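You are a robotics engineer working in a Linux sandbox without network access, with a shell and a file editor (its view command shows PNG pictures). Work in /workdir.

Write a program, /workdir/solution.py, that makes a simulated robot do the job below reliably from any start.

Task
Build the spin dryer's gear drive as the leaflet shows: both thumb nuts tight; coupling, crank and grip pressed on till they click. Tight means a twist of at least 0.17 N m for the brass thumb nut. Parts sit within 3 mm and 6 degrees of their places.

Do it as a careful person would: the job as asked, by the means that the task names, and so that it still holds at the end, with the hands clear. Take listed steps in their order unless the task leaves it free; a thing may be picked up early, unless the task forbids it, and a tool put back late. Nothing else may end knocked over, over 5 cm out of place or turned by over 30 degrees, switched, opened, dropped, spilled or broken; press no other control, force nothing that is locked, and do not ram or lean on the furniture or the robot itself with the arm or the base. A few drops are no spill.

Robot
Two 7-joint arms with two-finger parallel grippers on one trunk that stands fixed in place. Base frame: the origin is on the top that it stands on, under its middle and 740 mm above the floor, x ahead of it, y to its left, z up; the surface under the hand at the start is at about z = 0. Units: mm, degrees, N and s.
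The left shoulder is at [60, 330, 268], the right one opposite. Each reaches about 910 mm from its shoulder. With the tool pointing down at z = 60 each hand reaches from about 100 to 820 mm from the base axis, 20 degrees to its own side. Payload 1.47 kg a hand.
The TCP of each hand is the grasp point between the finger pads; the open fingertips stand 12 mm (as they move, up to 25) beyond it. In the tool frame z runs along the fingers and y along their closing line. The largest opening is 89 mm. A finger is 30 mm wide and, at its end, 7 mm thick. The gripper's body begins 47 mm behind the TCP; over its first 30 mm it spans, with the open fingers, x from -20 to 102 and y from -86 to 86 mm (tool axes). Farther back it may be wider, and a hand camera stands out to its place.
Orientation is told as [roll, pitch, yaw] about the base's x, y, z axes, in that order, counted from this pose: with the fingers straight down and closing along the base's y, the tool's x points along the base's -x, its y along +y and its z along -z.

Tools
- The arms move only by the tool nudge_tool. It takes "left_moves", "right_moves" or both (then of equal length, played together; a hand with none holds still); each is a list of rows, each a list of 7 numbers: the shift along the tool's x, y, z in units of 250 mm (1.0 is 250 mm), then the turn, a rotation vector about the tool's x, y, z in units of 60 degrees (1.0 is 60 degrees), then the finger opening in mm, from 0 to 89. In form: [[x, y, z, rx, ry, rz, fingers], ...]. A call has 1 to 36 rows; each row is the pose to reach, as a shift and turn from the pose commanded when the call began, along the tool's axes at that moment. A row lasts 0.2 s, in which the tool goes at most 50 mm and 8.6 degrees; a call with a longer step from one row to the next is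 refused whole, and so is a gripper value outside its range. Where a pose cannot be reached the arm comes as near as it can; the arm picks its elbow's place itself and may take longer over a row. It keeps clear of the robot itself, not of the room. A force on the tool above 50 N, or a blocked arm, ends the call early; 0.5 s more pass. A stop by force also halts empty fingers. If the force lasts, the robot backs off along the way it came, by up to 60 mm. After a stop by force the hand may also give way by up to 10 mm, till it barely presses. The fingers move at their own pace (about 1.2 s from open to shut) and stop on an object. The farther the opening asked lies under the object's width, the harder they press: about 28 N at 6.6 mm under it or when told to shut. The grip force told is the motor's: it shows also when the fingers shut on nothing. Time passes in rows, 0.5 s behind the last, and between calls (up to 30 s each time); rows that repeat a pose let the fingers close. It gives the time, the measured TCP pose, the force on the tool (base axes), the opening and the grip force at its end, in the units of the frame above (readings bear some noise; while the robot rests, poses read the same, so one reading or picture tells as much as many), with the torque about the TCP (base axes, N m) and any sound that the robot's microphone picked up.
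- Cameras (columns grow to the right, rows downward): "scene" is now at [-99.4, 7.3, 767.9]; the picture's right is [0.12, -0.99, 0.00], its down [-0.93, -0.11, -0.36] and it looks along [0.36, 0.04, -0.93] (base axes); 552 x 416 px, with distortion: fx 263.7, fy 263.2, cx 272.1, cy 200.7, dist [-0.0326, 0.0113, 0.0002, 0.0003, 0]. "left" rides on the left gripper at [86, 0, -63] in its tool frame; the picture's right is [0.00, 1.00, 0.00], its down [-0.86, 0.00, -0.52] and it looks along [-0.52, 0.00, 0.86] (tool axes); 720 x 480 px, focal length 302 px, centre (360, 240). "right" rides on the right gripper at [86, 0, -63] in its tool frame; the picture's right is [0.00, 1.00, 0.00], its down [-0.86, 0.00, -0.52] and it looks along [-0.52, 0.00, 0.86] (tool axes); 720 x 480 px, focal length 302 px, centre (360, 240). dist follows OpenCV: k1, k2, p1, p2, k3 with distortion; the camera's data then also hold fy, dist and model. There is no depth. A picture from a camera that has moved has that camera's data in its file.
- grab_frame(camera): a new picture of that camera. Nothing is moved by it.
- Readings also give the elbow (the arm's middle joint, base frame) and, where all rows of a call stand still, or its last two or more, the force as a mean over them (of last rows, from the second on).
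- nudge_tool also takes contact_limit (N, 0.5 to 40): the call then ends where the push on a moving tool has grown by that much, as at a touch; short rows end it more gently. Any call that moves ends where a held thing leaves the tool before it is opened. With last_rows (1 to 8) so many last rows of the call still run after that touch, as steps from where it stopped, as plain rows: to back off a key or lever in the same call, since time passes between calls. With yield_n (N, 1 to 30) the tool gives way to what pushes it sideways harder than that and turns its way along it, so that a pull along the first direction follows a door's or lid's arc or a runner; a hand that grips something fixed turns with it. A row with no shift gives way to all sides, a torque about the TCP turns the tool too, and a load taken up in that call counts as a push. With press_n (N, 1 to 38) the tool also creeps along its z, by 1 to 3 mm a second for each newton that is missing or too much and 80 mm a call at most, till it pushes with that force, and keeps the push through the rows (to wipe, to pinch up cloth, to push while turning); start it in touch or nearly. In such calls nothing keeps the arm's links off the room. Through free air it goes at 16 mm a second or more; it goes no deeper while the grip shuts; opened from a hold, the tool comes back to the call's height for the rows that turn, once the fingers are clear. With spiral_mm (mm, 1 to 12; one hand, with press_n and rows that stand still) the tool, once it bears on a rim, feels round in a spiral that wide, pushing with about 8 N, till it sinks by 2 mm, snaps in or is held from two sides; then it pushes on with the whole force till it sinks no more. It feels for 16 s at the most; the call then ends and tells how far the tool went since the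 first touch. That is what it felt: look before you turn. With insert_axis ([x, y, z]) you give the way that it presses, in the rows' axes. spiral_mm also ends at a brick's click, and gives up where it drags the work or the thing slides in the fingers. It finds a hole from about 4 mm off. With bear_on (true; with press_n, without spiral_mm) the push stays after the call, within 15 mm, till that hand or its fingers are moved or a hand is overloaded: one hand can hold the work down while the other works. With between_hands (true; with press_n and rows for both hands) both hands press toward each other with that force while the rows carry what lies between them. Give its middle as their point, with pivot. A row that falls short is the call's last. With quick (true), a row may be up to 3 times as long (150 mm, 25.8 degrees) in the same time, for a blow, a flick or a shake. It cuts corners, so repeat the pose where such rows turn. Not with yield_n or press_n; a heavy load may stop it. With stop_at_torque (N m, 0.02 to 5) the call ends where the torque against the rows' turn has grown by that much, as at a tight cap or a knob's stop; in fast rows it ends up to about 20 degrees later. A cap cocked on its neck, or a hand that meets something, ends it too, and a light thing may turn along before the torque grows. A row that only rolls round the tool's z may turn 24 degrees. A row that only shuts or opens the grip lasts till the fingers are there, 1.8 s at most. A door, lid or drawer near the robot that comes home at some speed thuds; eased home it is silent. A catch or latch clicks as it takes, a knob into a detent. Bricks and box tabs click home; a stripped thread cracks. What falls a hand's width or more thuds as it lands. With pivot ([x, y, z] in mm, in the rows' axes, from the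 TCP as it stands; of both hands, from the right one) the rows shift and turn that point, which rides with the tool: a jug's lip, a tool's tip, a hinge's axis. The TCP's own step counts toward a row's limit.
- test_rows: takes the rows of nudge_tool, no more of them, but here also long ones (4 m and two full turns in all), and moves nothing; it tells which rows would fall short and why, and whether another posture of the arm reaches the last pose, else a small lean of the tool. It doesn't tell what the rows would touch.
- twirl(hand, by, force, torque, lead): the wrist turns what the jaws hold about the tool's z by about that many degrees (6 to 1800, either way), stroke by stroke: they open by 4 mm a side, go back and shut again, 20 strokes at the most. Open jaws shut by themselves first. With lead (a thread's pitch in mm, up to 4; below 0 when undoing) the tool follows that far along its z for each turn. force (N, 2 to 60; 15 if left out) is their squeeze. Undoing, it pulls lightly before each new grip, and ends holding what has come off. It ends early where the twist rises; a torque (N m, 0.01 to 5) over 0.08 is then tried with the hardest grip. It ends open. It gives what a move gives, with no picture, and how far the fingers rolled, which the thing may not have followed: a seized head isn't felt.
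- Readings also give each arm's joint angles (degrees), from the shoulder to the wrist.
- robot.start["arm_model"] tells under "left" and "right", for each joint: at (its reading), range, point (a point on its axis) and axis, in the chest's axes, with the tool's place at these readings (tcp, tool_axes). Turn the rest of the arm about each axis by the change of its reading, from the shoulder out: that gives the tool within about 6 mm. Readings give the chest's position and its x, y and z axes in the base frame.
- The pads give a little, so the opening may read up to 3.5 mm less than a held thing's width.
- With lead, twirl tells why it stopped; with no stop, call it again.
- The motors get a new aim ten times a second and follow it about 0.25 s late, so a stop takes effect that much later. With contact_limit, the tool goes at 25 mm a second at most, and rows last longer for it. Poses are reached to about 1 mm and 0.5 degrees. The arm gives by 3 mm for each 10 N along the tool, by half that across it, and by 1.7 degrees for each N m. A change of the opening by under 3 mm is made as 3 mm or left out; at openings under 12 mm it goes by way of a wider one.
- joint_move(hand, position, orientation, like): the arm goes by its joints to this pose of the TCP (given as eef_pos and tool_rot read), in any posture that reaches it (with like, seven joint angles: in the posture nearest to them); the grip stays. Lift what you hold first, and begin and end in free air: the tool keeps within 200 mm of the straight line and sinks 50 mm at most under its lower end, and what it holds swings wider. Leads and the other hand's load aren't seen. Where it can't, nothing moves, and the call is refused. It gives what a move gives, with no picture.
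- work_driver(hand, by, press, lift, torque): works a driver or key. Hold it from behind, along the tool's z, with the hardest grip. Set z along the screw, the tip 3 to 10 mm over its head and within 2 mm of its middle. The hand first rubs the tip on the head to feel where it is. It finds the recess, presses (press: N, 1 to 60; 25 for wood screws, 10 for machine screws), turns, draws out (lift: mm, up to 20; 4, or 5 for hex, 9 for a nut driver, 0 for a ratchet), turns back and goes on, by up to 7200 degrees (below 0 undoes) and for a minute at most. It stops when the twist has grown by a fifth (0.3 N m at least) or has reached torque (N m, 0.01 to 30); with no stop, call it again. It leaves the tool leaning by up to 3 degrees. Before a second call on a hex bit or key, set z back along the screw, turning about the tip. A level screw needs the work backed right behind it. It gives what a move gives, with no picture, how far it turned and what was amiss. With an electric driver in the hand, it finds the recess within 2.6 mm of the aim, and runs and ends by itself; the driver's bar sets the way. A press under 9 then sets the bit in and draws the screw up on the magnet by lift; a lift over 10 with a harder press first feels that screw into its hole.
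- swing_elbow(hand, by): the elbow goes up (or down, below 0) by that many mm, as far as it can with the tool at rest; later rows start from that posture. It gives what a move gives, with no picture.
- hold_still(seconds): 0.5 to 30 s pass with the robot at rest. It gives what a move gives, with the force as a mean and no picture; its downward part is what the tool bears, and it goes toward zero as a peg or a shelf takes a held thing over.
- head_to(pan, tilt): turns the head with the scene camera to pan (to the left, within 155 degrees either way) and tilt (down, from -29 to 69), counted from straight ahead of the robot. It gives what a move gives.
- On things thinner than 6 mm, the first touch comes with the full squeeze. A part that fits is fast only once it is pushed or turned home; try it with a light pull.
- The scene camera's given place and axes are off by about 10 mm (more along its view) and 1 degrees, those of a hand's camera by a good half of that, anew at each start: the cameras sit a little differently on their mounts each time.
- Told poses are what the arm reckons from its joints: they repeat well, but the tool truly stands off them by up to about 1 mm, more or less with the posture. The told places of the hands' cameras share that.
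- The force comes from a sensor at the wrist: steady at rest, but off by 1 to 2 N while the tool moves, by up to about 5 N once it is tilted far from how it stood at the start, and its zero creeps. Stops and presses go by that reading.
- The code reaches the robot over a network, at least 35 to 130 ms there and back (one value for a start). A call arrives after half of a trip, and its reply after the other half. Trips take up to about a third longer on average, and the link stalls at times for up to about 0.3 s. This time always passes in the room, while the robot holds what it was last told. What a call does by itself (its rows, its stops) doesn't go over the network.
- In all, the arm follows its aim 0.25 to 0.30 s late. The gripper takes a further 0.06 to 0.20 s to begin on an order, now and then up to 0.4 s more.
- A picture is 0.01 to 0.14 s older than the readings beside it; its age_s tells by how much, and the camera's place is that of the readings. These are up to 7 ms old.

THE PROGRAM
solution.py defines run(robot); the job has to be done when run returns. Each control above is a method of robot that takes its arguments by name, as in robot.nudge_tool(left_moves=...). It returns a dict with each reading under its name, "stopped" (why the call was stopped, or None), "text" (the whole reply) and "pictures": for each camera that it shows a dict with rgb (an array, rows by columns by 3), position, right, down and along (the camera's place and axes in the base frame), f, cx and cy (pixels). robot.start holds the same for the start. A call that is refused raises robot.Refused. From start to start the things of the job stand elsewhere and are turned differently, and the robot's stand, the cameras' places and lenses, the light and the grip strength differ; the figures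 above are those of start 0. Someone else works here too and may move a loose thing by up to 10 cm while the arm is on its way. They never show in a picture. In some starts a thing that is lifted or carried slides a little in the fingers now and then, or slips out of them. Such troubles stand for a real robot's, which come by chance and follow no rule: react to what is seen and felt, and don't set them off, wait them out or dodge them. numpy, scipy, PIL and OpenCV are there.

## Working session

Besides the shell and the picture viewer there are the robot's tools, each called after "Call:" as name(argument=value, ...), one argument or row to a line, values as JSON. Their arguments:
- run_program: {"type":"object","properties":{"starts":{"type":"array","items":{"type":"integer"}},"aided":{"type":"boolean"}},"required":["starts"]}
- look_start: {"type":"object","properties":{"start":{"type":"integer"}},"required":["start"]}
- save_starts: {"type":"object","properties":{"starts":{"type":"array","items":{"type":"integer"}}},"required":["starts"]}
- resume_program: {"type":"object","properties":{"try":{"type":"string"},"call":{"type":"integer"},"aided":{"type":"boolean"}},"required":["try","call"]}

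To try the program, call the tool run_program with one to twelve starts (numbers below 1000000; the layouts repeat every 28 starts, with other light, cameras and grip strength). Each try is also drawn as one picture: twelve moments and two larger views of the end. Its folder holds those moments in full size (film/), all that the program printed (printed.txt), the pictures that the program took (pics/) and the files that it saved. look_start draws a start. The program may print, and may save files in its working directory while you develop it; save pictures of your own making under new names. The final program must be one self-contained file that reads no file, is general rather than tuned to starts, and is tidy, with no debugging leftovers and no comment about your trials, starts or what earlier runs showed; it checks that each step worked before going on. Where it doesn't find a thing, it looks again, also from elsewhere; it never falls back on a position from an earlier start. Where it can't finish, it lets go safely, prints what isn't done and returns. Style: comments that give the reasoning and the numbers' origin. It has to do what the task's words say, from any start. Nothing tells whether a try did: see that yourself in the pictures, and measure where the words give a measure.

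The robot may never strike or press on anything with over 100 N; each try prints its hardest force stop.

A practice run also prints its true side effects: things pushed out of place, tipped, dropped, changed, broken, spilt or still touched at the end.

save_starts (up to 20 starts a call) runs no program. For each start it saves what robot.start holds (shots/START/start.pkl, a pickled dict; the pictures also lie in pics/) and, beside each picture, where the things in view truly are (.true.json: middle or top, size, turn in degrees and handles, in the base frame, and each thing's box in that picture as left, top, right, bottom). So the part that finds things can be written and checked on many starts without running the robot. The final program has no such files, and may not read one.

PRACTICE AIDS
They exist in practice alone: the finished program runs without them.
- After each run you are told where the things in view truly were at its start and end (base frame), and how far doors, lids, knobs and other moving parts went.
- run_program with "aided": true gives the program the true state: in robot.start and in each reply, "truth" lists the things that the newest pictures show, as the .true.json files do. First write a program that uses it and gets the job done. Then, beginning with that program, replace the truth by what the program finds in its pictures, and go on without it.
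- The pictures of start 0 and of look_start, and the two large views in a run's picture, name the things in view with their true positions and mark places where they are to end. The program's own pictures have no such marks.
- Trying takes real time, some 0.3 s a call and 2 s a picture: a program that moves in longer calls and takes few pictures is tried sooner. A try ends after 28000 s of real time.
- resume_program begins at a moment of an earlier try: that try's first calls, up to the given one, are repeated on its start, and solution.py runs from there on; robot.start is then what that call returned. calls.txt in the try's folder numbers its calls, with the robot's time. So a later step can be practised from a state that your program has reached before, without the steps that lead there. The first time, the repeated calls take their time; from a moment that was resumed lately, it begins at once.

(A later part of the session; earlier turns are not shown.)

```bash
cd /workdir && cat src/e_arm.py src/f_bench.py
```

```text
# ---------------------------------------------------------------------------------------------
# The arms: kinematics, and balls that stand for their bulk
# ---------------------------------------------------------------------------------------------

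SHOULDER = {"left": np.array([60.0, 330, 268]), "right": np.array([60.0, -330, 268])}
SENSE = {"left": -1, "right": 1}  # the left arm counts joints 1, 3, 5 and 7 the other way round
# From each joint to the next with all readings at 0, and the joints' ranges (from arm_model).
LINKS = np.array([(0, 0, 0), (0, 0, 0), (52.5, 0, 293), (-77.5, 0, 342.5), (0, 0, 0), (-76, 0, 97),
                  (0, 0, 149.8)])
LOWEST = np.array([-175, -116, -175, -3, -175, -95, -175.0]) + 4
HIGHEST = np.array([175, 118, 175, 181, 175, 178, 175.0]) - 4
# (joint, x, y, z, radius) in the frame behind that joint, from the right arm's outline in the
# scene camera; the left arm is its mirror image. The last three balls are the wrist.
ARM_BALLS = np.array([(1, 0, -15, 0, 55), (1, 0, 78, 0, 55), (1, 0, 88, 65, 48), (1, 0, 75, 130, 52),
                      (1, 0, 0, 140, 58), (2, 15, 0, 215, 52), (3, 0, 0, 0, 58), (3, 0, -65, 0, 55),
                      (3, -38, -78, 65, 48), (3, -77.5, -62, 130, 52), (3, -77.5, 0, 140, 55),
                      (4, 0, -10, -130, 48), (4, 0, -62, -115, 45), (4, 0, -72, -55, 42),
                      (4, 0, -62, 0, 48), (5, 0, 0, 0, 52), (5, -76, 0, 0, 52), (5, -76, 0, 60, 45)])
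UPPER_ARM, WRIST = slice(0, 5), slice(len(ARM_BALLS) - 3, None)  # the latter with the hand
COLUMNS = {side: Body(cores=[np.vstack([drum(46, 0, 85, x + dx, y, 16) for dx in (-40, 17)] + [ring(48, 115, x, y, 16)]),
                             drum(51, 100, 200, x, y, 12), lathe([(51, 150), (65, 220), (65, 310), (40, 325)], x, y, 12)])
           for side, (x, y, _) in SHOULDER.items()}
# Their flanges, and the plugs at their backs.
FEET = [Body(cores=[drum(65, 0, 10, x, y, 16), box((x - 110, x), (y - 28, y + 28), (15, 60))]) for x, y, _ in SHOULDER.values()]
# The scene camera's post: foot, ball head, clamp plate and the rod that leans back.
POST = Body(cores=[drum(50, 0, 38, n=12), drum(34, 38, 92, n=12), box((-112, 78), (-30, 30), (90, 112)),
                   np.vstack([ring(18, 106, -10, n=8), ring(18, 800, -150, n=8)])])
STAND = [(body, np.eye(4)) for body in (POST, *COLUMNS.values(), *FEET)]


def frames(side, Q):
    """For postures Q: each joint's place, the axes behind it, and the tool's pose."""
    Q = np.radians(np.atleast_2d(Q))
    place, axes = np.tile(SHOULDER[side], (len(Q), 1)), np.tile(np.eye(3), (len(Q), 1, 1))
    places, all_axes = [], []
    for j in range(7):
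        about = np.array([0, 1, 0] if j % 2 else [0, 0, SENSE[side]])
        axes = axes @ Rotation.from_rotvec(Q[:, j, None] * about).as_matrix()
        places.append(place)
        all_axes.append(axes)
        place = place + axes @ LINKS[j]
    tool = np.tile(np.eye(4), (len(Q), 1, 1))
    tool[:, :3, :3], tool[:, :3, 3] = axes * [-1, -1, 1], place
    return np.stack(places, 1), np.stack(all_axes, 1), tool


def swing_to(side, points):
    """The first joint's reading with the arm towards these points."""
    return SENSE[side] * heading((points - SHOULDER[side]).T)


def postures(side, goals):
    """Elbow-up postures for these tool poses, and which of them get there."""
    goals = np.reshape(goals, (-1, 4, 4))
    Q = np.tile([0.0, 10, 0, 115, 0, 55, 0], (len(goals), 1))
    Q[:, 0] = swing_to(side, goals[:, :3, 3] - 200 * goals[:, :3, 2])
    Q[:, 6] = wrap(Q[:, 0] - SENSE[side] * heading(goals[:, :2, 0].T))
    willing = np.array([1, 1, 0.02, 1, 1, 1, 1])  # joint 3 would swing the elbow sideways
    for _ in range(40):
        places, axes, tool = frames(side, Q)
        miss = np.c_[(goals[:, :3, 3] - tool[:, :3, 3]) / 300,
                     Rotation.from_matrix(goals[:, :3, :3] @ tool[:, :3, :3].swapaxes(1, 2)).as_rotvec()]
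        A = np.where(np.arange(7)[:, None] % 2, axes[..., 1], SENSE[side] * axes[..., 2])
        J = np.concatenate([np.cross(A, tool[:, None, :3, 3] - places) / 300, A], 2)
        WJ = J * willing[:, None]
        step = np.degrees(WJ @ np.linalg.solve(J.swapaxes(1, 2) @ WJ + 1e-4 * np.eye(6), miss[..., None]))[..., 0]
        if np.abs(step).max() < 1e-3:
            break
        Q = np.clip(Q + step / np.maximum(1, np.abs(step).max(1, keepdims=True) / 15), LOWEST, HIGHEST)
    return Q, np.abs(miss).max(1) < 1e-3


def hand_balls(opening):
    """(x, y, z, radius) in the tool frame: fingertips, ribs, knuckles, body and camera."""
    half, tip = opening / 2, fingertip(opening)
    balls = [(x, s * (half + y), tip - back, r) for s in (1, -1) for xs, y, back, r in (
        ((-12, -4, 4, 12), 3.5, 4, 4), ((-12, 0, 12), 3.5, 13, 4), ((-8, 8), 6, 20, 8),
        ((-8, 8), 6, 34, 9), ((0,), 16, 56, 20)) for x in xs]
    balls += [(0, s * y, -72, 25) for s in (1, -1) for y in (15, max(half + 17, 40))]
    return np.array(balls + [(45, 0, -72, 22), (82, 0, -70, 23), (0, 0, -110, 48), (0, 0, -150, 45)], float)


def arm_balls(side, Q, hand):
    """The middles (posture, ball, xyz) and the radii of the balls of an arm and its hand."""
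    places, axes, tool = frames(side, Q)
    j = ARM_BALLS[:, 0].astype(int)
    arm = places[:, j] + np.einsum("nbij,bj->nbi", axes[:, j], ARM_BALLS[:, 1:4] * [1, SENSE[side], 1])
    hand_at = tool[:, None, :3, 3] + np.einsum("nij,bj->nbi", tool[:, :3, :3], hand[:, :3])
    return np.concatenate([arm, hand_at], 1), np.r_[ARM_BALLS[:, 4], hand[:, 3]]


class Trouble(Exception):
    """A step did not work."""


class Blocked(Trouble):
    """A hand did not get to where it was sent."""


class Arm:
    """One arm's controls, in poses of the base frame."""

    def __init__(self, robot, side):
        self.robot, self.side = robot, side
        self.clicked = False  # whether a click was heard since this was last reset
        self.read(robot.start)
        self.asked = 89.0  # the opening last asked for
        self.load = None  # (part, its pose in the tool frame)
        self.came_from = self.joints  # the posture in which its last leg through the room began
        self.clear_z = None  # while the hand is down at its work: the height that it came from
        self.told_camera = inv(self.pose) @ told_pose(robot.start["pictures"][side])
        self.camera = self.told_camera  # the camera's true pose in the tool frame, once calibrated
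        self.trust = 0.0  # how well the fingers' outline bore that pose out

    def read(self, reply):
        self.pose = shift(*reply[self.side + "_eef_pos"])
        self.pose[:3, :3] = Rotation.from_euler("xyz", reply[self.side + "_tool_rot"], degrees=True).as_matrix()
        self.pose = self.pose @ TOOL_DOWN
        self.joints = np.array(reply[self.side + "_joint angles"], float)
        self.opening = reply[self.side + "_grip_width"]
        self.force = np.array(reply[self.side + "_force"], float)
        self.torque = np.array(reply[self.side + "_wrist_torque"], float)
        self.stopped = reply["stopped"]
        heard = [line for line in reply["text"].splitlines() if line.startswith("heard")]
        self.clicked |= any(word in line for line in heard for word in ("snap", "click"))

    def play(self, poses, openings=None, **options):
        """One row for each pose; the fingers stay as asked, or take these openings."""
        openings = openings or [self.asked] * len(poses)
        steps = [inv(self.pose) @ T for T in poses]
        rows = [np.r_[D[:3, 3] / 250, turn_of(D) / 60, opening].round(6).tolist()
                for D, opening in zip(steps, openings)]
        self.asked = openings[-1]
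        self.read(self.robot.nudge_tool(**{self.side + "_moves": rows}, **options))

    def line(self, goal, mm=25.0, degrees=8.0, **options):
        """Go straight to goal, with at most these steps a row, and come to rest."""
        D = inv(self.pose) @ goal
        n = int(np.clip(np.ceil(max(norm(D[:3, 3]) / mm, norm(turn_of(D)) / degrees)), 1, 33))
        shares = [(k + 1) / n for k in range(n)] + [1, 1]
        self.play([self.pose @ shift(*s * D[:3, 3]) @ turn(*s * turn_of(D)) for s in shares], **options)

    def go(self, goal, **options):
        """The same, where nothing ought to be in the way."""
        self.line(goal, **options)
        if self.stopped or self.off(goal):
            raise Blocked(f"the {self.side} hand did not get there: {self.stopped or 'out of reach'}")

    def set_fingers(self, opening):
        self.play([self.pose], [opening])

    def joint_move(self, q):
        goal = frames(self.side, q)[2][0]
        angles = Rotation.from_matrix((goal @ TOOL_DOWN)[:3, :3]).as_euler("xyz", degrees=True)
        self.read(self.robot.joint_move(hand=self.side, position=goal[:3, 3].tolist(),
                                        orientation=angles.tolist(), like=q.tolist()))

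    def push(self, most, farthest):
        """From a touch, press down with up to that force till it clicks or has gone that far; then ease off.

        The arm gives by 0.3 mm/N along the tool and 0.15 across. It also bends sideways under a push,
        which would cock the part or turn the crank, so each step gives way to the side force and
        takes back half of the drift.
        A held part is rocked about its foot as well: that takes the friction out of the fit, which
        is about half of the force needed.
        """
        start, free, aim = self.pose, self.force, np.zeros(3)
        for _ in range(18):
            load = self.force - free
            if self.clicked or start[2, 3] - self.pose[2, 3] > farthest or (load[2] > most - 2 and not self.load):
                break
            step = np.r_[np.clip(0.2 * load[:2] + (start - self.pose)[:2, 3] / 2, -1.5, 1.5), -min(0.3 * (most - load[2]), 2.5)]
            goal, rocking = shift(*step) @ self.pose, []
            if self.load and load[2] > most - 6:
                foot = shift(*self.load[1][:3, 3])
                rocking = [goal @ foot @ turn(x=4 * np.sin(k * np.pi / 4)) @ inv(foot) for k in range(1, 16)]
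            self.play(rocking + [goal] * 2)
            if self.stopped:
                return
            aim += step
        self.play([shift(*(self.pose - start)[:3, 3] - aim) @ self.pose] * 2)

    def tighten(self, by, torque):
        """Turn a nut on by that many degrees at the most; the twist that it took, if it stopped."""
        self.read(self.robot.twirl(hand=self.side, by=float(by), torque=torque, lead=1.0))
        self.asked = self.opening
        slipped_at = re.search(r"at about ([\d.]+) N m", self.stopped or "")
        return float(slipped_at[1]) if slipped_at else torque * ("torque asked" in (self.stopped or ""))

    def trace(self, q):
        """Lead the tool along the way that the joints would take to q."""
        n = int(np.abs(q - self.joints).sum() / 3) + 2
        poses = list(frames(self.side, np.linspace(self.joints, q, n))[2][1:])
        for k in range(0, len(poses), 18):
            self.play(poses[k:k + 18])
            if self.stopped:
                return

    def off(self, goal):
        """Whether the tool has stayed clearly short of goal."""
        miss = inv(self.pose) @ goal
        return norm(miss[:3, 3]) > 4 or norm(turn_of(miss)) > 3

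    def look(self, picture=None):
        picture = picture or self.robot.grab_frame(camera=self.side)["pictures"][self.side]
        if self.trust < 0.92 and not self.load:
            self.calibrate(View(picture, self.told_camera))
        tool = told_pose(picture) @ inv(self.told_camera)
        view = View(picture, tool @ self.camera, [(fingers(self.opening), tool)])
        view.tool = tool
        return view

    def calibrate(self, view):
        """Find where the camera truly sits from the outline of the fingers in its picture."""
        body = fingers(self.opening)
        # Its told place is off by about 5 mm and half a degree, which is more than one fit finds.
        guesses = [self.told_camera @ inv(self.camera)] + [shift(*at) for at in box(*[(-6, 6)] * 3)]
        for guess in guesses:
            T = view.fit(body, guess, [5, 5, 5, 0.5, 0.5, 0.5], self.told_camera, reach=30)
            if view.match(body, T) > self.trust:
                self.camera, self.trust = inv(T) @ self.told_camera, view.match(body, T)
            if self.trust > 0.88:
                break

# ---------------------------------------------------------------------------------------------
# The bench: what stands where, and safe ways for the arms between it
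# ---------------------------------------------------------------------------------------------

class Part:
    def __init__(self, key):
        self.key, self.kind, self.body = key, KINDS[key], KINDS[key].body
        self.pose = None  # None while it is in a hand or not found
        self.trail = []  # where it was, or seemed to be, since it was last taken or set down
        self.stations = []  # where it has been set down
        self.circled = []  # the places that were looked at from all round since it was lost
        self.lay = None  # its pose when it was last taken
        self.fallen = False  # whether it may have come to rest in an unusual way
        self.placed = False  # whether it is on its pin
        self.done = False
        self.attempts = 0  # at mounting it, since it was last taken
        self.votes = 0j  # how its mark is turned on the base: one pitch is a full turn of this number

    @property
    def last_place(self):
        return self.trail[-1] if self.trail else None

    def lose(self, place, fallen=False):
        self.trail.append(np.array(place))
        self.pose, self.placed, self.circled, self.fallen = None, False, [], self.fallen or fallen


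def above(T, by):
    """Backed off from a tool pose, half way between straight up and back along the fingers."""
    way = np.array([0, 0, 1]) - T[:3, 2]
    return shift(*by * way / norm(way)) @ T


def distance(a, b):
    """Between postures, in degrees of the shoulder's swing; the wrist's joints move less bulk."""
    return norm((a - b) * [1, 1, 1, 0.7, 0.4, 0.4, 0.25], axis=-1)


def sweep(corners):
    """Postures every 2 degrees along a way by the joints."""
    return np.vstack([np.linspace(a, b, int(distance(a, b) / 2) + 2) for a, b in zip(corners, corners[1:])])


def road_map(side):
    """A lattice of postures with the fingers down, and the links between neighbours."""
    reaches, heights = (190, 250, 330, 430, 540, 640), (150, 210, 280, 350, 420)
    ahead, reached = postures(side, [shift(*SHOULDER[side][:2]) @ shift(reach, 0, z) @ turn(x=180)
                                     for reach in reaches for z in heights])
    bearings, rolls = range(-168, 169, 12), range(-150, 151, 60)
    nodes = np.array([[bearing, q[1], 0, q[3], 0, q[5], roll] for bearing in bearings for roll in rolls for q in ahead])
    index = np.arange(len(nodes)).reshape(len(bearings), len(rolls), len(reaches), len(heights))
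    links = np.vstack([np.c_[np.delete(index, 0, k).ravel(), np.delete(index, -1, k).ravel()] for k in range(4)])
    return nodes, links[reached[links % len(ahead)].all(1)]


ROADS = {side: road_map(side) for side in SHOULDER}
BUMP = Body(cores=[drum(80, -80, 80, n=12)])  # stands for whatever unseen thing a hand has met


class Bench:
    ROOMY = 25.0  # mm of air that make a way through the room safe; more earns nothing
    RISE = 80.0  # from this far above, the hand comes down to its work in a straight line

    def __init__(self, robot):
        self.robot = robot
        self.arms = {side: Arm(robot, side) for side in SHOULDER}
        self.room = Room()
        self.base = Part("base")
        self.parts = [Part(key) for key in ORDER]
        self.rest = []  # (body, pose) of the bridge's rest, once seen
        self.bumps = []  # (body, pose) of what was met on the way
        self.planned = []  # (body, pose) of parts that are taken to be mounted already, for thinking ahead
        self.sectors = {side: (-180, 180) for side in SHOULDER}  # within which each shoulder swings freely
        self.errand = None  # the (side, tool pose) last set out for
        self.shunned = []  # those that proved hard to get to

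    def other(self, arm):
        return self.arms["left" if arm.side == "right" else "right"]

    def things(self, but=()):
        found = [(p.body, p.pose) for p in [self.base] + self.parts if p.pose is not None and p not in but]
        return found + self.rest + self.planned

    def hand(self, arm):
        """The balls of a hand as it is now, with its load."""
        balls = hand_balls(max(arm.opening, 12))
        if arm.load:
            part, held = arm.load
            corners = carry(held, np.vstack([v[::max(1, len(v) // 12)] for v in part.body.lumps]))
            balls = np.vstack([balls, np.c_[corners, np.full(len(corners), 2.0)]])
        return balls

    def air(self, side, Q, hand, but=(), close=False):
        """The air round each ball in each posture; the other arm's column counts, not its links.

        In close work things are known to a millimetre, so air round the fingers counts fourfold.
        """
        middles, radii = arm_balls(side, Q, hand)

        def gaps(things, middles=middles, radii=radii):
            flat = middles.reshape(-1, 3)
            least = np.min([body.distance(carry(inv(T), flat)) for body, T in things], axis=0)
            return least.reshape(middles.shape[:2]) - radii

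        air = middles[..., 2] - radii
        # At work the fingertips may all but touch the top; on the way, a part may have been put anywhere.
        air = np.where(radii > 15, 2, 50) * air if close else air - 40
        if self.things(but):
            air = np.minimum(air, gaps(self.things(but)) * (np.where(radii > 15, 2, 4) if close else 1))
        air = np.minimum(air, self.room.distance(middles) - radii)
        air[:, UPPER_ARM] = np.inf  # it stays above all but the leaflet, and far from that
        air = np.minimum(air, self.room.inside(self.room.walls, middles) - radii)
        air = np.minimum(air, gaps([thing for thing in STAND if thing[0] is not COLUMNS[side]] + self.bumps * (not close)))
        own = norm(middles[:, WRIST, None] - middles[:, None, UPPER_ARM], axis=-1) - radii[UPPER_ARM]
        air[:, WRIST] = np.min([air[:, WRIST], own.min(2) - radii[WRIST],
                                gaps([(COLUMNS[side], np.eye(4))], middles[:, WRIST], radii[WRIST])], axis=0)
        return air

    def find_sectors(self):
        """From the base, how far each arm can swing before the post or a wall leaves it little room."""
        for side, (nodes, _) in ROADS.items():
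            tight = np.setdiff1d(nodes[:, 0], nodes[self.air(side, nodes, hand_balls(50)).min(1) > 18, 0])
            ahead = swing_to(side, self.base.pose[:3, 3])
            self.sectors[side] = tight[tight < ahead - 12].max(initial=-180), tight[tight > ahead + 12].min(initial=180)

    def cut_off(self, side, swings):
        return (swings < self.sectors[side][0]) | (swings > self.sectors[side][1])

    def between(self, side, Q, hand, Q_other, hand_other):
        """The air from each ball of one arm, in each posture, to the other arm in any of its postures."""
        a, ra = arm_balls(side, Q, hand)
        b, rb = arm_balls("left" if side == "right" else "right", Q_other, hand_other)
        gaps = [KDTree(b[:, sized].reshape(-1, 3)).query(a, distance_upper_bound=300)[0] - rb[sized].max()
                for sized in (rb < 10, (rb >= 10) & (rb < 30), (rb >= 30) & (rb < 50), rb >= 50)]
        return np.min(gaps, axis=0) - ra

    def rate(self, side, goals, opening, but=()):
        """The worth of working at each tool pose: about the air there and on the way down, in mm."""
        Q, reached = postures(side, [above(T, up * self.RISE) for T in goals for up in (0, 0.25, 1)])
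        air = np.full(len(Q), -999.0)
        if reached.any():
            air[reached] = self.air(side, Q[reached], hand_balls(opening), but, close=True).min(1)
            # The robot itself keeps its hand 23 mm off its columns.
            middles, radii = arm_balls(side, Q[reached], hand_balls(opening))
            for column in COLUMNS.values():
                gaps = column.distance(middles[:, WRIST].reshape(-1, 3)).reshape(len(middles), -1) - radii[WRIST]
                air[reached] = np.minimum(air[reached], 2 * (gaps.min(1) - 24))
        air = np.minimum(air.reshape(-1, 3).min(1), self.ROOMY)
        # Prefer joints far from their ends, an arm that isn't stretched and a wrist that is bent.
        ends = np.minimum(Q - LOWEST, HIGHEST - Q)[:, [3, 5, 6]] - [0, 0, 10]
        slack = np.c_[ends, Q[:, 3] - 55, np.abs(Q[:, 5]) - 20].min(1).reshape(-1, 3).min(1)
        ease = np.interp(slack, [-20, 0, 20], [0.1, 0.4, 1]) * np.where(self.cut_off(side, Q[::3, 0]), 0.3, 1)
        worth = np.where(air > 0, air * ease + slack / 100 + 0.3, air)
        for shunned_side, U in self.shunned:
            alike = [side == shunned_side and norm(T[:3, 3] - U[:3, 3]) < 30 and norm(turn_of(inv(U) @ T)) < 35
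                     for T in goals]
            worth = np.where(alike, 0.2 * worth - 1, worth)
        return worth

    def route(self, arm, goal=None, parking=None, round_other=True):
        """Postures that lead through free air to the posture goal.

        Or, given what it costs to stay at each posture of the road map, to one of them.
        """
        side, hand, other = arm.side, self.hand(arm), self.other(arm)
        nodes, links = ROADS[side]
        back, first, last = len(nodes) + np.arange(3)  # the way back may be the only one out of a corner
        nodes = np.vstack([nodes, arm.came_from, arm.joints, arm.joints if goal is None else goal])

        def air_round(Q):
            air = self.air(side, Q, hand)
            if round_other:
                air = np.minimum(air, self.between(side, Q, hand, other.joints, self.hand(other)))
            return air, arm_balls(side, Q, hand)[0]

        ends = list(zip(*air_round(nodes[first:])))

        def toll(Q):
            """The factor on a way's length. Its ends may be tight; away from them each ball is to get clear."""
            air, middles = air_round(Q)
            due = np.min([there - 2 + 0.1 * norm(middles - at, axis=2) for there, at in ends], axis=0)
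            lack = (np.minimum(due, self.ROOMY) - air).max(1).clip(0)
            return 1 + (lack / 4) ** 2 + 1e5 * (lack > 18)

        def cost(a, b):
            return toll(sweep(nodes[[a, b]])).max() * distance(nodes[a], nodes[b])

        if goal is not None and toll(sweep(nodes[first:])).max() < 1.5:
            return nodes[first:]
        tolls = np.r_[toll(nodes[:first]), 1, 1]
        near = [(end, k) for end in (back, first, last)[:2 if goal is None else 3]
                for k in np.argsort(distance(nodes[end], nodes[:back]) * tolls[:back])[:20]]
        links = np.vstack([links, near, (back, first)])
        costs = tolls[links].max(1) * distance(*nodes[links.T])
        known = np.zeros(len(links), bool)
        if goal is None:
            links = np.vstack([links, np.c_[np.full(back, last), np.arange(back)]])
            costs, known = np.r_[costs, parking + 1], np.r_[known, np.ones(back, bool)]
        number = {frozenset(link): k for k, link in enumerate(links.tolist())}
        while True:  # only the links of the best way are looked at closely
            graph = csr_matrix((costs + 1e-6, links.T), (len(nodes),) * 2)
            total, onward = dijkstra(graph, directed=False, indices=last, return_predecessors=True)
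            if total[first] > 2e4:
                raise Blocked(f"the {side} arm finds no free way")
            way = [first]
            while way[-1] != last:
                way.append(onward[way[-1]])
            used = [number[frozenset(link)] for link in zip(way, way[1:])]
            if known[used].all():
                break
            for k in [k for k in used if not known[k]]:
                costs[k], known[k] = cost(*links[k]), True
        way, run, short = way[:-1] if goal is None else way, np.cumsum(np.r_[0, costs[used]]), [0]
        while short[-1] < len(way) - 1:  # cut the corners that can be cut
            a = short[-1]
            short.append(next(b for b in range(len(way) - 1, a, -1)
                              if b == a + 1 or cost(way[a], way[b]) < run[b] - run[a] + 10))
        return nodes[[way[k] for k in short]]

    def make_room(self, arm, Q, enough=35):
        """Move the other arm out of the way of these postures of arm."""
        idle, Q = self.other(arm), np.vstack([arm.joints, Q])

        def apart(P, Q):
            return self.between(idle.side, P, self.hand(idle), Q, self.hand(arm)).min(1)

        if apart(idle.joints, Q) > enough:
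            return
        room = apart(ROADS[idle.side][0], Q[np.linspace(0, len(Q) - 1, 12).astype(int)])
        self.follow(idle, self.route(idle, parking=np.interp(room, [10, 15, 50, 150], [1e5, 3000, 60, 0])))
        if apart(idle.joints, Q) < 8:
            raise Blocked(f"the {idle.side} arm can't make room")

    def follow(self, arm, route):
        for goal in route[1:]:
            start = arm.joints
            if np.abs(goal - start).max() < 0.5:
                continue
            # joint_move takes only legs that keep near their straight line.
            legs = int(np.abs((goal - start) / [55, 40, 90, 60, 90, 70, 400]).max()) + 1
            for q in np.linspace(start, goal, legs + 1)[1:]:
                try:
                    arm.joint_move(q)
                except self.robot.Refused:
                    arm.trace(q)
                aim = frames(arm.side, q)[2][0]
                if "force" in (arm.stopped or ""):
                    ahead = (aim - arm.pose)[:3, 3]
                    self.bumps.append((BUMP, shift(*carry(arm.pose, (0, 0, -70)) + 150 * ahead / (norm(ahead) + 1))))
                if arm.stopped or arm.off(aim):
                    raise Blocked(f"the {arm.side} arm did not get there: {arm.stopped or 'out of reach'}")

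    def travel(self, arm, goal, up=0.0):
        """Go through free air to up above goal, with room made for going on down."""
        self.errand = arm.side, goal
        over, there = postures(arm.side, [above(goal, up), goal])[0]
        route = self.route(arm, over, round_other=False)
        try:
            self.make_room(arm, sweep([*route, there]))
        except Blocked:  # the other arm is cornered: it is enough if it clears the goal
            self.make_room(arm, sweep([over, there]), enough=15)
            route = self.route(arm, over)
        self.follow(arm, route)
```

```bash
cd /workdir && cat src/b_things.py; sed -n 55,70p src/h_handling.py
```

```text
# ---------------------------------------------------------------------------------------------
# The things. Sizes were measured in close pictures; a part's origin is the middle of its foot
# and its z is its axis as mounted.
# ---------------------------------------------------------------------------------------------

def teeth(n, z, phase=0.0):
    """The outline of a gear of module 1.5, with a tooth on x when phase is 0."""
    a = (np.arange(n)[:, None] + phase + [-0.3, -0.22, -0.08, 0.08, 0.22, 0.3]) * 2 * np.pi / n
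    r = 0.75 * n + np.array([-1.9, 0, 1.5, 1.5, 0, -1.9])
    return np.c_[(r * np.cos(a)).ravel(), (r * np.sin(a)).ravel(), np.full(6 * n, float(z))]


def hexagon(r, z):
    return carry(turn(z=30), ring(r, z, n=6))


def oblong(x, y, z):
    return np.array([[-x, -y, z], [x, -y, z], [x, y, z], [-x, y, z]], float)


PLATE_TOP, PILLAR_TOP, STUD_TOP, STUD_X = 10.0, 44.6, 63.0, 88.0
PIN_X = {"yellow": -29.95, "white": 6.55, "pinion": 39.9}
PIN_TOP = {"yellow": 40.0, "white": 44.4, "pinion": 35.9}
PINS = Body(solids=[lathe([(2.82, 10), (2.82, PIN_TOP[k] - 1), (1.8, PIN_TOP[k])], PIN_X[k], 0, 16) for k in PIN_X])
FITTINGS = Body(
    solids=[lathe([(3.63, 10), (3.63, 12.4), (2.2, 13.2)], x, y, 16)
            for x in (-70, 70) for y in (-29.1, 29.1)]
    + PINS.solids
    + [drum(7.9, PLATE_TOP, PILLAR_TOP, x) for x in (-STUD_X, STUD_X)]
    + [lathe([(2.9, PILLAR_TOP), (2.9, STUD_TOP - 1), (1.9, STUD_TOP)], x, 0, 16)
       for x in (-STUD_X, STUD_X)],
    cores=[box((-104.3, 104.3), (-39.26, 39.26), (0, PLATE_TOP))])
# The plate's bevelled rim shows as a double line: good for finding the base, not for measuring it.
BASE = Body(FITTINGS.solids, [oblong(104.3, 39.26, PLATE_TOP)], FITTINGS.lumps[-1:])

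REST = Body(cores=[box((x - 7, x + 7), (-27, 27), (0, 14)) for x in (-60, 60)] + [box((-60, 60), (-5, 5), (0, 8))])


class Kind:
    """What is known of one kind of part.

    tint: the ranges of its colour against the top (see tints).
    tilts: the turns about its x in which it can come to rest, the usual one first.
    hold: its width between the pads, the lowest that the fingers may go on it, and its top there.
    spare_holds: more such, each with its x, that only serve to carry it.
    rights: the tilt from which it safely tips upright, well under that at which it would balance on its rim.
    pitch: the turn from one of its teeth to the next.
    mark: the piece of it that a later part has to mate with, and that piece's pitch.
    """

    def __init__(self, name, body, tint, tilts, hold=None, pitch=0, mark=None, round=True, spare_holds=(), rights=0):
        self.name, self.body, self.tint, self.hold, self.spare_holds = name, body, tint, hold, spare_holds
        self.pitch, self.mark, self.round, self.rights = pitch, mark, round, rights
        self.two_ended = 180 in tilts  # whether it is easily taken to be the other way up
        self.rests = [shift(z=-carry(turn(x=a), body.points)[:, 2].min()) @ turn(x=a) for a in tilts]


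# The yellow gear's tip. Like the crank's hole, it has a flat towards x.
HEX = Body(solids=[np.vstack([hexagon(5.75, 52), hexagon(5.75, 60.4), hexagon(4.3, 62)])],
           rims=[hexagon(5.75, 60.4), hexagon(4.3, 62)])
PLANK = box((-103, 103), (-16, 16), (0, 7))
HOLES = Body(rims=[ring(3.2, 7, -STUD_X), ring(7.1, 7, PIN_X["yellow"]), ring(5.05, 7, PIN_X["pinion"]), ring(3.2, 7, STUD_X)],
             cores=[PLANK])  # the bridge's
CRANK_ARM = 61.0
BLACK = (-9, -0.45), (-0.02, 0.45), (-0.08, 0.08)
PALE = (-0.6, 9), (0.13, 0.55), (-0.08, 0.08)
KINDS = {
    "base": Kind("base", BASE, ((-9, 0.2), (-9, -0.2), (-0.2, 0.2)), [0], round=False),
    "pinion": Kind(
        "red pinion",
        Body(solids=[drum(6.3, 8.2, 32.3), drum(4.75, 32.3, 47), lathe([(3.5, 47), (3.5, 55), (2.5, 56)])],
             rims=[teeth(12, 8.2), teeth(12, 0)], cores=[drum(10, 0, 8.2)]),
        ((-9, 9), (0.4, 9), (-9, -0.12)), [0, 98.5], (12.6, 14, 32), 30,
        (Body(rims=[teeth(12, 8.2), teeth(12, 0)], cores=[drum(8, 0, 8.2), drum(6.3, 8.2, 32.3)]), 30),
        spare_holds=[(12.6, 8.2, 32, 0), (20.7, 0, 8.2, 0)], rights=17),
    "white": Kind(
        "white double gear",
        Body(solids=[drum(6.2, 20.5, 32)], rims=[teeth(32, 8.2), teeth(32, 0), teeth(12, 20.5), ring(3.0, 32)],
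             cores=[drum(25, 0, 8.2), drum(9, 8.2, 20.5)]),
        PALE, [0, 129], (12.4, 21.5, 32), 11.25, (Body(rims=[teeth(12, 20.5)], cores=[drum(6.2, 20.5, 32)]), 30),
        spare_holds=[(51, 0, 8.2, 0)], rights=47),
    "spacer": Kind(
        "black spacer", Body(solids=[drum(9, 0, 12.8)], rims=[ring(9, 12.8), ring(3.8, 12.8), ring(3.8, 0)]),
        BLACK, [0, 90], (18, 3, 12.8)),
    "yellow": Kind(
        "yellow crank gear",
        Body(solids=[drum(10, 8, 20.5), drum(6.9, 20.5, 52), *HEX.solids],
             rims=[teeth(36, 8, 0.5), teeth(36, 0, 0.5), *HEX.rims], cores=[drum(28, 0, 8)]),
        ((-9, 9), (0.65, 9), (0.15, 9)), [0, 113.4], (13.8, 30, 52), 10, (HEX, 60),
        spare_holds=[(57, 0, 8, 0)], rights=38),
    "bridge": Kind(
        "silver bridge plate",
        Body(solids=[PLANK], rims=[oblong(103, 16, 7), *HOLES.rims]),
        PALE, [0], (32, -3, 7), round=False, spare_holds=[(32, -3, 7, x) for x in (-55, -22, 22, 55)], rights=50),
    "nut": Kind(
        "brass thumb nut", Body(solids=[drum(12.4, 5, 13), drum(6, 0, 5)], rims=[ring(12.4, 13), ring(2.9, 13), ring(2.9, 0)]),
        ((-9, 9), (0.6, 9), (0.03, 9)), [0, 90, 180], (24.8, 3, 13)),
    "coupling": Kind(
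        "green coupling",
        Body(solids=[drum(10.85, 0, 11.2)]
             + [carry(turn(z=a), box((5.2, 10.4), (-2.15, 2.15), (11.2, 16))) for a in (0, 120, 240)],
             rims=[ring(4.6, 0)]),
        ((-9, 9), (-0.3, 0.45), (0.17, 9)), [0, 90, 180], (21.7, 3, 11), 120),
    "crank": Kind(
        "grey crank",
        Body(solids=[drum(12, 0, 12.2), drum(8.8, 0, 12.1, 61), box((5, 61), (-6.3, 6.3), (0.4, 10.3)),
                     lathe([(3.95, 12.1), (3.95, 36.5), (3, 37.5)], 61)], rims=[hexagon(5.9, 12.2), hexagon(5.9, 0)]),
        ((-1.4, 9), (0.07, 0.45), (-0.08, 0.08)), [0], (24, 3, 12), round=False,
        spare_holds=[(7.9, 14, 36, CRANK_ARM)]),  # its pin, by which it is stood up
    "grip": Kind(
        "black crank grip",
        Body(solids=[lathe([(10.95, 0), (10.95, 34.8), (7.9, 37.9)])], rims=[ring(4.5, 0)]),
        BLACK, [90, 0, 180], (21.9, 15, 34)),
}
ORDER = ("pinion", "white", "spacer", "yellow", "bridge", "nut", "nut", "coupling", "crank", "grip")  # the leaflet's
CRANK_WEB = (29, 0.4, 10.3)  # x and the two faces of the web between hub and boss
KINDS["bridge"].rests.insert(0, shift(z=14))  # on its rest
# On its side the crank lies on hub and boss, whose radii differ by 3.2 mm.
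KINDS["crank"].rests[:0] = [shift(z=12) @ turn(y=3) @ turn(x=side) for side in (-90, 90)]


def fingertip(opening):
    """How far the tips stand beyond the TCP: the fingers swing on links 55 mm long."""
    return np.sqrt(55 ** 2 - (35.465 - (88.8 - min(opening, 88.8)) / 2) ** 2) - 29.48


def fingers(opening):
    """Both fingers in the tool frame: blade, pad and rib, and the knuckles that hide them."""
    def slab(half, corner, ys, end):
        a = np.radians([0, 30, 60, 90])
        side = np.vstack([np.c_[half - corner + corner * np.cos(a), end - corner + corner * np.sin(a)],
                          [half, -54.5]])
        return np.array([[s * x, y, z] for x, z in side for s in (1, -1) for y in ys])

    def both(lumps):
        return [(v + [0, opening / 2, fingertip(opening)]) * [1, s, 1] for v in lumps for s in (1, -1)]

    return Body(solids=both([slab(15.93, 3.91, (2.08, 6.93), 0), slab(14.61, 2.69, (0.08, 2.08), -1.33),
                             box((-7.82, 7.82), (2.08, 13.91), (-54.5, -11.56))]),
                cores=both([box((-18, 18), (-3, 34), (-77.5, -39.5))]), matt=True)

        if not stubby and (tilt(rest) < 10 or part.kind.pitch or at):  # keep off the gear or the crank's arm
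            free &= own > low + 3.99
        x, _, z = np.moveaxis(carry(inv(F), axis) - slides[:, None], -1, 0)
        cover = ((abs(x) < 12) & (z < tip - 2) & (z > tip - 45)).mean(1) * free
        k = np.argmax(cover - 0.005 * abs(slides[:, 0]) - 0.03 * drop)
        off_top = all((carry(T @ F @ shift(*slides[k]), bulk[:, :3])[:, 2] > bulk[:, 3] + 3).all()
                      for T in (lay, shift(z=drop[k]) @ rest))
        # Beside the white gear, the spacer has to be held by the pads' edge.
        for aside in (0, -7, 7) if part.key == "spacer" and lean == 0 else (0,):
            if cover[k] > 0.2 and off_top:
                holds.append(F @ shift(*slides[k]) @ shift(aside))
                still_tilted = min(tilt(rest) / 5, 16) * (tilt(lay) < 170)
                drawbacks.append(6 * (1 - cover[k]) + min(abs(wrap(lean)), 60) / 30 + still_tilted + drop[k] / 3)
    return width, np.reshape(holds, (-1, 4, 4)), np.array(drawbacks)
```

```bash
cd /workdir && sed -n 47,58p src/h_handling.py; cat dev/ed.py; cat dev/x3.py; cat dev/x5.py; cat dev/tr.sh; ls runs | tail -20
```

```text
    stubby = part.kind.round and top < 15 and tilt(lay) > 10
    for side, lean in ways:
        F = shift(at, 0, (low + top) / 2) @ turn(z=side) @ turn(y=lean) @ TOOL_DOWN
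        rest = rest_for(part.kind, F)
        # Slide the fingers in their plane till the pads cover the most of the hold's length.
        own, lying, resting = (carry(T @ F, corners)[..., 2].min(1) for T in (np.eye(4), lay, rest))
        drop = np.maximum(5.5 - resting, 0)
        free = (lying >= 5.5) & (drop <= 7 * stubby)
        if not stubby and (tilt(rest) < 10 or part.kind.pitch or at):  # keep off the gear or the crank's arm
            free &= own > low + 3.99
        x, _, z = np.moveaxis(carry(inv(F), axis) - slides[:, None], -1, 0)
        cover = ((abs(x) < 12) & (z < tip - 2) & (z > tip - 45)).mean(1) * free
def sub(f,a,b,n=1):
    f='/workdir/'+f; s=open(f).read(); assert s.count(a)>=1,(f,a); open(f,'w').write(s.replace(a,b,n))
def between(f,a,b,new):
    f='/workdir/'+f; s=open(f).read(); i=s.index(a); j=s.index(b,i) if b else len(s); open(f,'w').write(s[:i]+new+s[j:])

import traceback
exec(open('/workdir/dev/draw.py').read())
def show(T): return 'None' if T is None else f'{T[:3,3].round(1)} y{heading(T[:,0]):.1f} t{tilt(T):.1f}'
N=[0]
def save(b,v,items,name,others=()):
    name=f'{b.robot.n:03d}_{name}'
    try: tile([draw(v,items,3,20,others=others),draw(v,items,3,20,others=others,dots=False)],name+'.png')
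    except Exception as e: log('draw',e)
    pickle.dump(dict(rgb=v.rgb,pose=v.pose,tool=v.tool,side=[k for k,a in b.arms.items() if getattr(a,'view',None) is v][0] if any(getattr(a,'view',None) is v for a in b.arms.values()) else None,items=[T for _,T in items],opening=[a.opening for a in b.arms.values()],all=[(p.key,p.pose,p.placed) for p in [b.base]+b.parts]),open(name+'.pkl','wb'))
def truth(b,part,T):
    if not b.robot.truth or T is None: return ''
    c=carry(T,part.body.middle)
    ts=[t for t in b.robot.truth if NAMES.get(t['name'])==part.key]
    if not ts: return 'TRUTH unseen'
    t=min(ts,key=lambda t:norm(np.array(t['centre'])-c))
    return f"TRUTH d{(c-np.array(t['centre'])).round(1)} y{t['yaw']} t{t['tilt']} z{t['foot_top_z']}"
_look=Arm.look
def look(s,picture=None):
    s.view=_look(s,picture); return s.view
Arm.look=look
_print=print
def print(*a,**k):
    if 'file' in k: _print(*a,**k)
    else: _print('!!',*a,file=LOG,flush=True)
class Dev(Fitter):
    def find_again(s,view,part,first):
        T0=part.pose
        if part.placed: return super().find_again(view,part,first)
        try: super().find_again(view,part,first)
        finally:
            T=T0 if part.pose is None else part.pose; o=s.things([part])
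            log('  seen',part.key,show(part.pose),'d',(T-T0)[:2,3].round(1),'m%.2f'%view.match(part.body,T,o),truth(s,part,T)); save(s,view,[(part.body,T)],part.key+'_seen',o)
    def take(s,arm,part,G,width,opening):
        log('TAKE',part.key,arm.side,G[:3,3].round(1),'lean %.0f'%(180-tilt(G)),'rate %.1f'%s.rate(arm.side,[part.pose@G],opening,[part])[0],'cpu %.0f'%time.process_time())
        super().take(arm,part,G,width,opening); h=arm.load[1]; T=arm.view.tool@h
        log('  held',h[:3,3].round(1),'m%.2f'%arm.view.match(part.body,T),truth(s,part,T)); save(s,arm.view,[(part.body,T)],part.key+'_shut')
    def regard_load(s,arm,view):
        part,h0=arm.load
        try: T=super().regard_load(arm,view)
        except Trouble: save(s,view,[(part.body,view.tool@h0)],part.key+'_loadbad'); log(truth(s,part,view.tool@h0)); raise
        log('  load',arm.load[1][:3,3].round(1),turn_of(arm.load[1]@inv(h0)).round(1),'m%.2f'%view.match(part.body,T),truth(s,part,T)); save(s,view,[(part.body,T)],part.key+'_load'); return T
    def regard_base(s,view,hiding=()):
        super().regard_base(view,hiding); log('  base',show(s.base.pose),'m%.2f'%view.match(FITTINGS,s.base.pose,[*hiding,*s.things([s.base])]),' '.join(f'{p.key}:{s.mark_spin(p.key):.0f}({abs(p.votes):.2f})' for p in s.parts if p.placed and p.kind.mark))
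    def regard_crank(s,view,hiding):
        super().regard_crank(view,hiding); c=s.part('crank'); log('  crank',show(inv(s.seat(c))@c.pose),'m%.2f'%view.match(c.body,c.pose,hiding)); save(s,view,[(c.body,c.pose)],'crank_on',hiding)
    def mount(s,arm,spin):
        part=arm.load[0]; log('MOUNT',part.key,'spin %.0f'%spin,'rate %.1f'%s.rate(arm.side,[s.seat(part)@turn(z=spin)@inv(arm.load[1])],arm.opening+8)[0]); super().mount(arm,spin)
    def insert(s,arm,z,slack):
        p=arm.pose; log('  insert to z %.1f'%z); super().insert(arm,z,slack); log('  gap %.1f'%(arm.pose[2,3]-z),'side',(arm.pose-p)[:2,3].round(1))
    def set_down(s,arm,side): log('SETDOWN',arm.load[0].key,side); super().set_down(arm,side)
    def inspect(s,view,part):
        T0=part.pose
        try: return super().inspect(view,part)
        finally:
            T=T0 if part.pose is None else part.pose; o=s.things([part])
            log('  INSPECT',part.key,show(inv(s.seat(part))@T),'m%.2f'%view.match(part.body,T,o),truth(s,part,T)); save(s,view,[(part.body,T)],part.key+'_after',o)
    def screw(s,nut): log('SCREW'); super().screw(nut)
    def press(s,part): log('PRESS',part.key); super().press(part)
    def search(s,views=()):
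        s.searches=getattr(s,'searches',0)+1
        if s.searches>CAP-5: raise RuntimeError('too many searches')
        log('SEARCH'); super().search(views); log('  found',' '.join(p.key+str(p.pose[:2,3].round())+('' if tilt(p.pose)<5 else 't%.0f'%tilt(p.pose)) for p in [s.base]+s.parts if p.pose is not None and not p.placed))
    def attempt(s,step,*a):
        r=super().attempt(step,*a); s.troubles=getattr(s,'troubles',0)+bool(r)
        if s.troubles>CAP: raise RuntimeError('too many troubles')
        return r
    def drag(s,part): log('DRAG',part.key); super().drag(part)
    def aim_crank(s): log('AIM'); super().aim_crank()
    def circle(s,place):
        log('CIRCLE',place.round()); views=super().circle(place); s.circ=(views,place,s.things()); return views
_fs=free_sightings
def free_sightings(views,kind,near,others,on_top):
    t0=time.process_time(); res=_fs(views,kind,near,others,on_top); score,T=max(res,key=lambda o:o[0],default=(0,None)); b=BENCH[0]; part=b.part(kind)
    log('  FREE',kind,'%.2f'%score,show(T),'on base',show(None if T is None else inv(b.base.pose)@T),truth(b,part,T),'%.0fs'%(time.process_time()-t0))
    name=f'{b.robot.n:03d}_{kind}_free'
    pickle.dump(dict(views=[(cv2.imencode('.png',v.rgb)[1],v.pose,v.tool,v.f,v.centre,np.packbits(v.blind),np.packbits(v.top)) for v in views],kind=kind,near=near,on_top=on_top,T=T,truth=b.robot.truth,
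        things=[(p.key,p.pose) for p in [b.base]+b.parts if p.pose is not None]+[('rest',U) for _,U in b.rest]),open(name+'.pkl','wb'))
    if T is not None: tile([draw(v,[(part.body,T)],2,40,others=others) for v in views],name+'.png')
    return res
BENCH=[]; CAP=14
def run(robot):
    robot=Spy(robot); b=Dev(robot); BENCH.append(b)
    try: b.build(); b.let_go()
    except Exception: _print('\n'.join(l for l in traceback.format_exc().split('\n') if '^^' not in l)[-500:])
    _print('done:',sum(p.done for p in b.parts),'troubles',getattr(b,'troubles',0),'cpu %.0f'%time.process_time())

# lets parts fall on purpose, to practise the recovery
CAP=60
class Dev(Dev):
    def __init__(s,robot):
        super().__init__(robot); s.rng=np.random.default_rng(int(robot.start['pictures']['scene']['rgb'].sum())%100000)
        s.stage={p:s.rng.choice(['rise','mid','mid','over','entry','no']) for p in s.parts}
    def fumble(s,arm,stage):
        if arm.load and s.stage[arm.load[0]]==stage:
            s.stage[arm.load[0]]='no'; log('FUMBLE',arm.load[0].key,stage,arm.pose[:3,3].round())
            arm.set_fingers(arm.opening+8); arm.set_fingers(0); raise Blocked('the held thing left the tool')
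    def follow(s,arm,route):
        s.fumble(arm,'rise')
        if arm.load and s.stage[arm.load[0]]=='mid':
            k=s.rng.integers(1,len(route)); super().follow(arm,[*route[:k],route[k-1]+(route[k]-route[k-1])*s.rng.uniform(.2,.9)]); s.fumble(arm,'mid')
        super().follow(arm,route); s.fumble(arm,'over')
    def regard_load(s,arm,view):
        s.fumble(arm,'entry'); return super().regard_load(arm,view)
#!/bin/bash
# compact list of a try's troubles
for f in "$@"; do echo -n "== ${f##*/}: "; grep -n "^!!\|^FUMBLE\|^DRAG" $f/log.txt | grep -v "^[0-9]*:!! the held thing" | sed -E 's/!! (the )?//; s/FUMBLE ([a-z]*) ([a-z]*).*/\n F-\1-\2/; s/(red|double gear|black|crank gear|silver|plate|brass thumb|green|grey) //g; s/ out of the fingers//; s/is not where it was/gone/; s/lies otherwise than it seemed/otherwise/; s/; the commanded.*//; s/did not get there: stopped[^:]*:/stop/' | cut -c1-70 | tr '\n' ';' | sed 's/; F-/ F-/g'; echo; done
028_start9
029_start10
030_start14
030_start15
031_start13
031_start16
031_start17
031_start18
031_start19
031_start20
031_start21
031_start24
032_start10
033_start10
034_start20
034_start22
034_start23
034_start25
034_start26
034_start27
```

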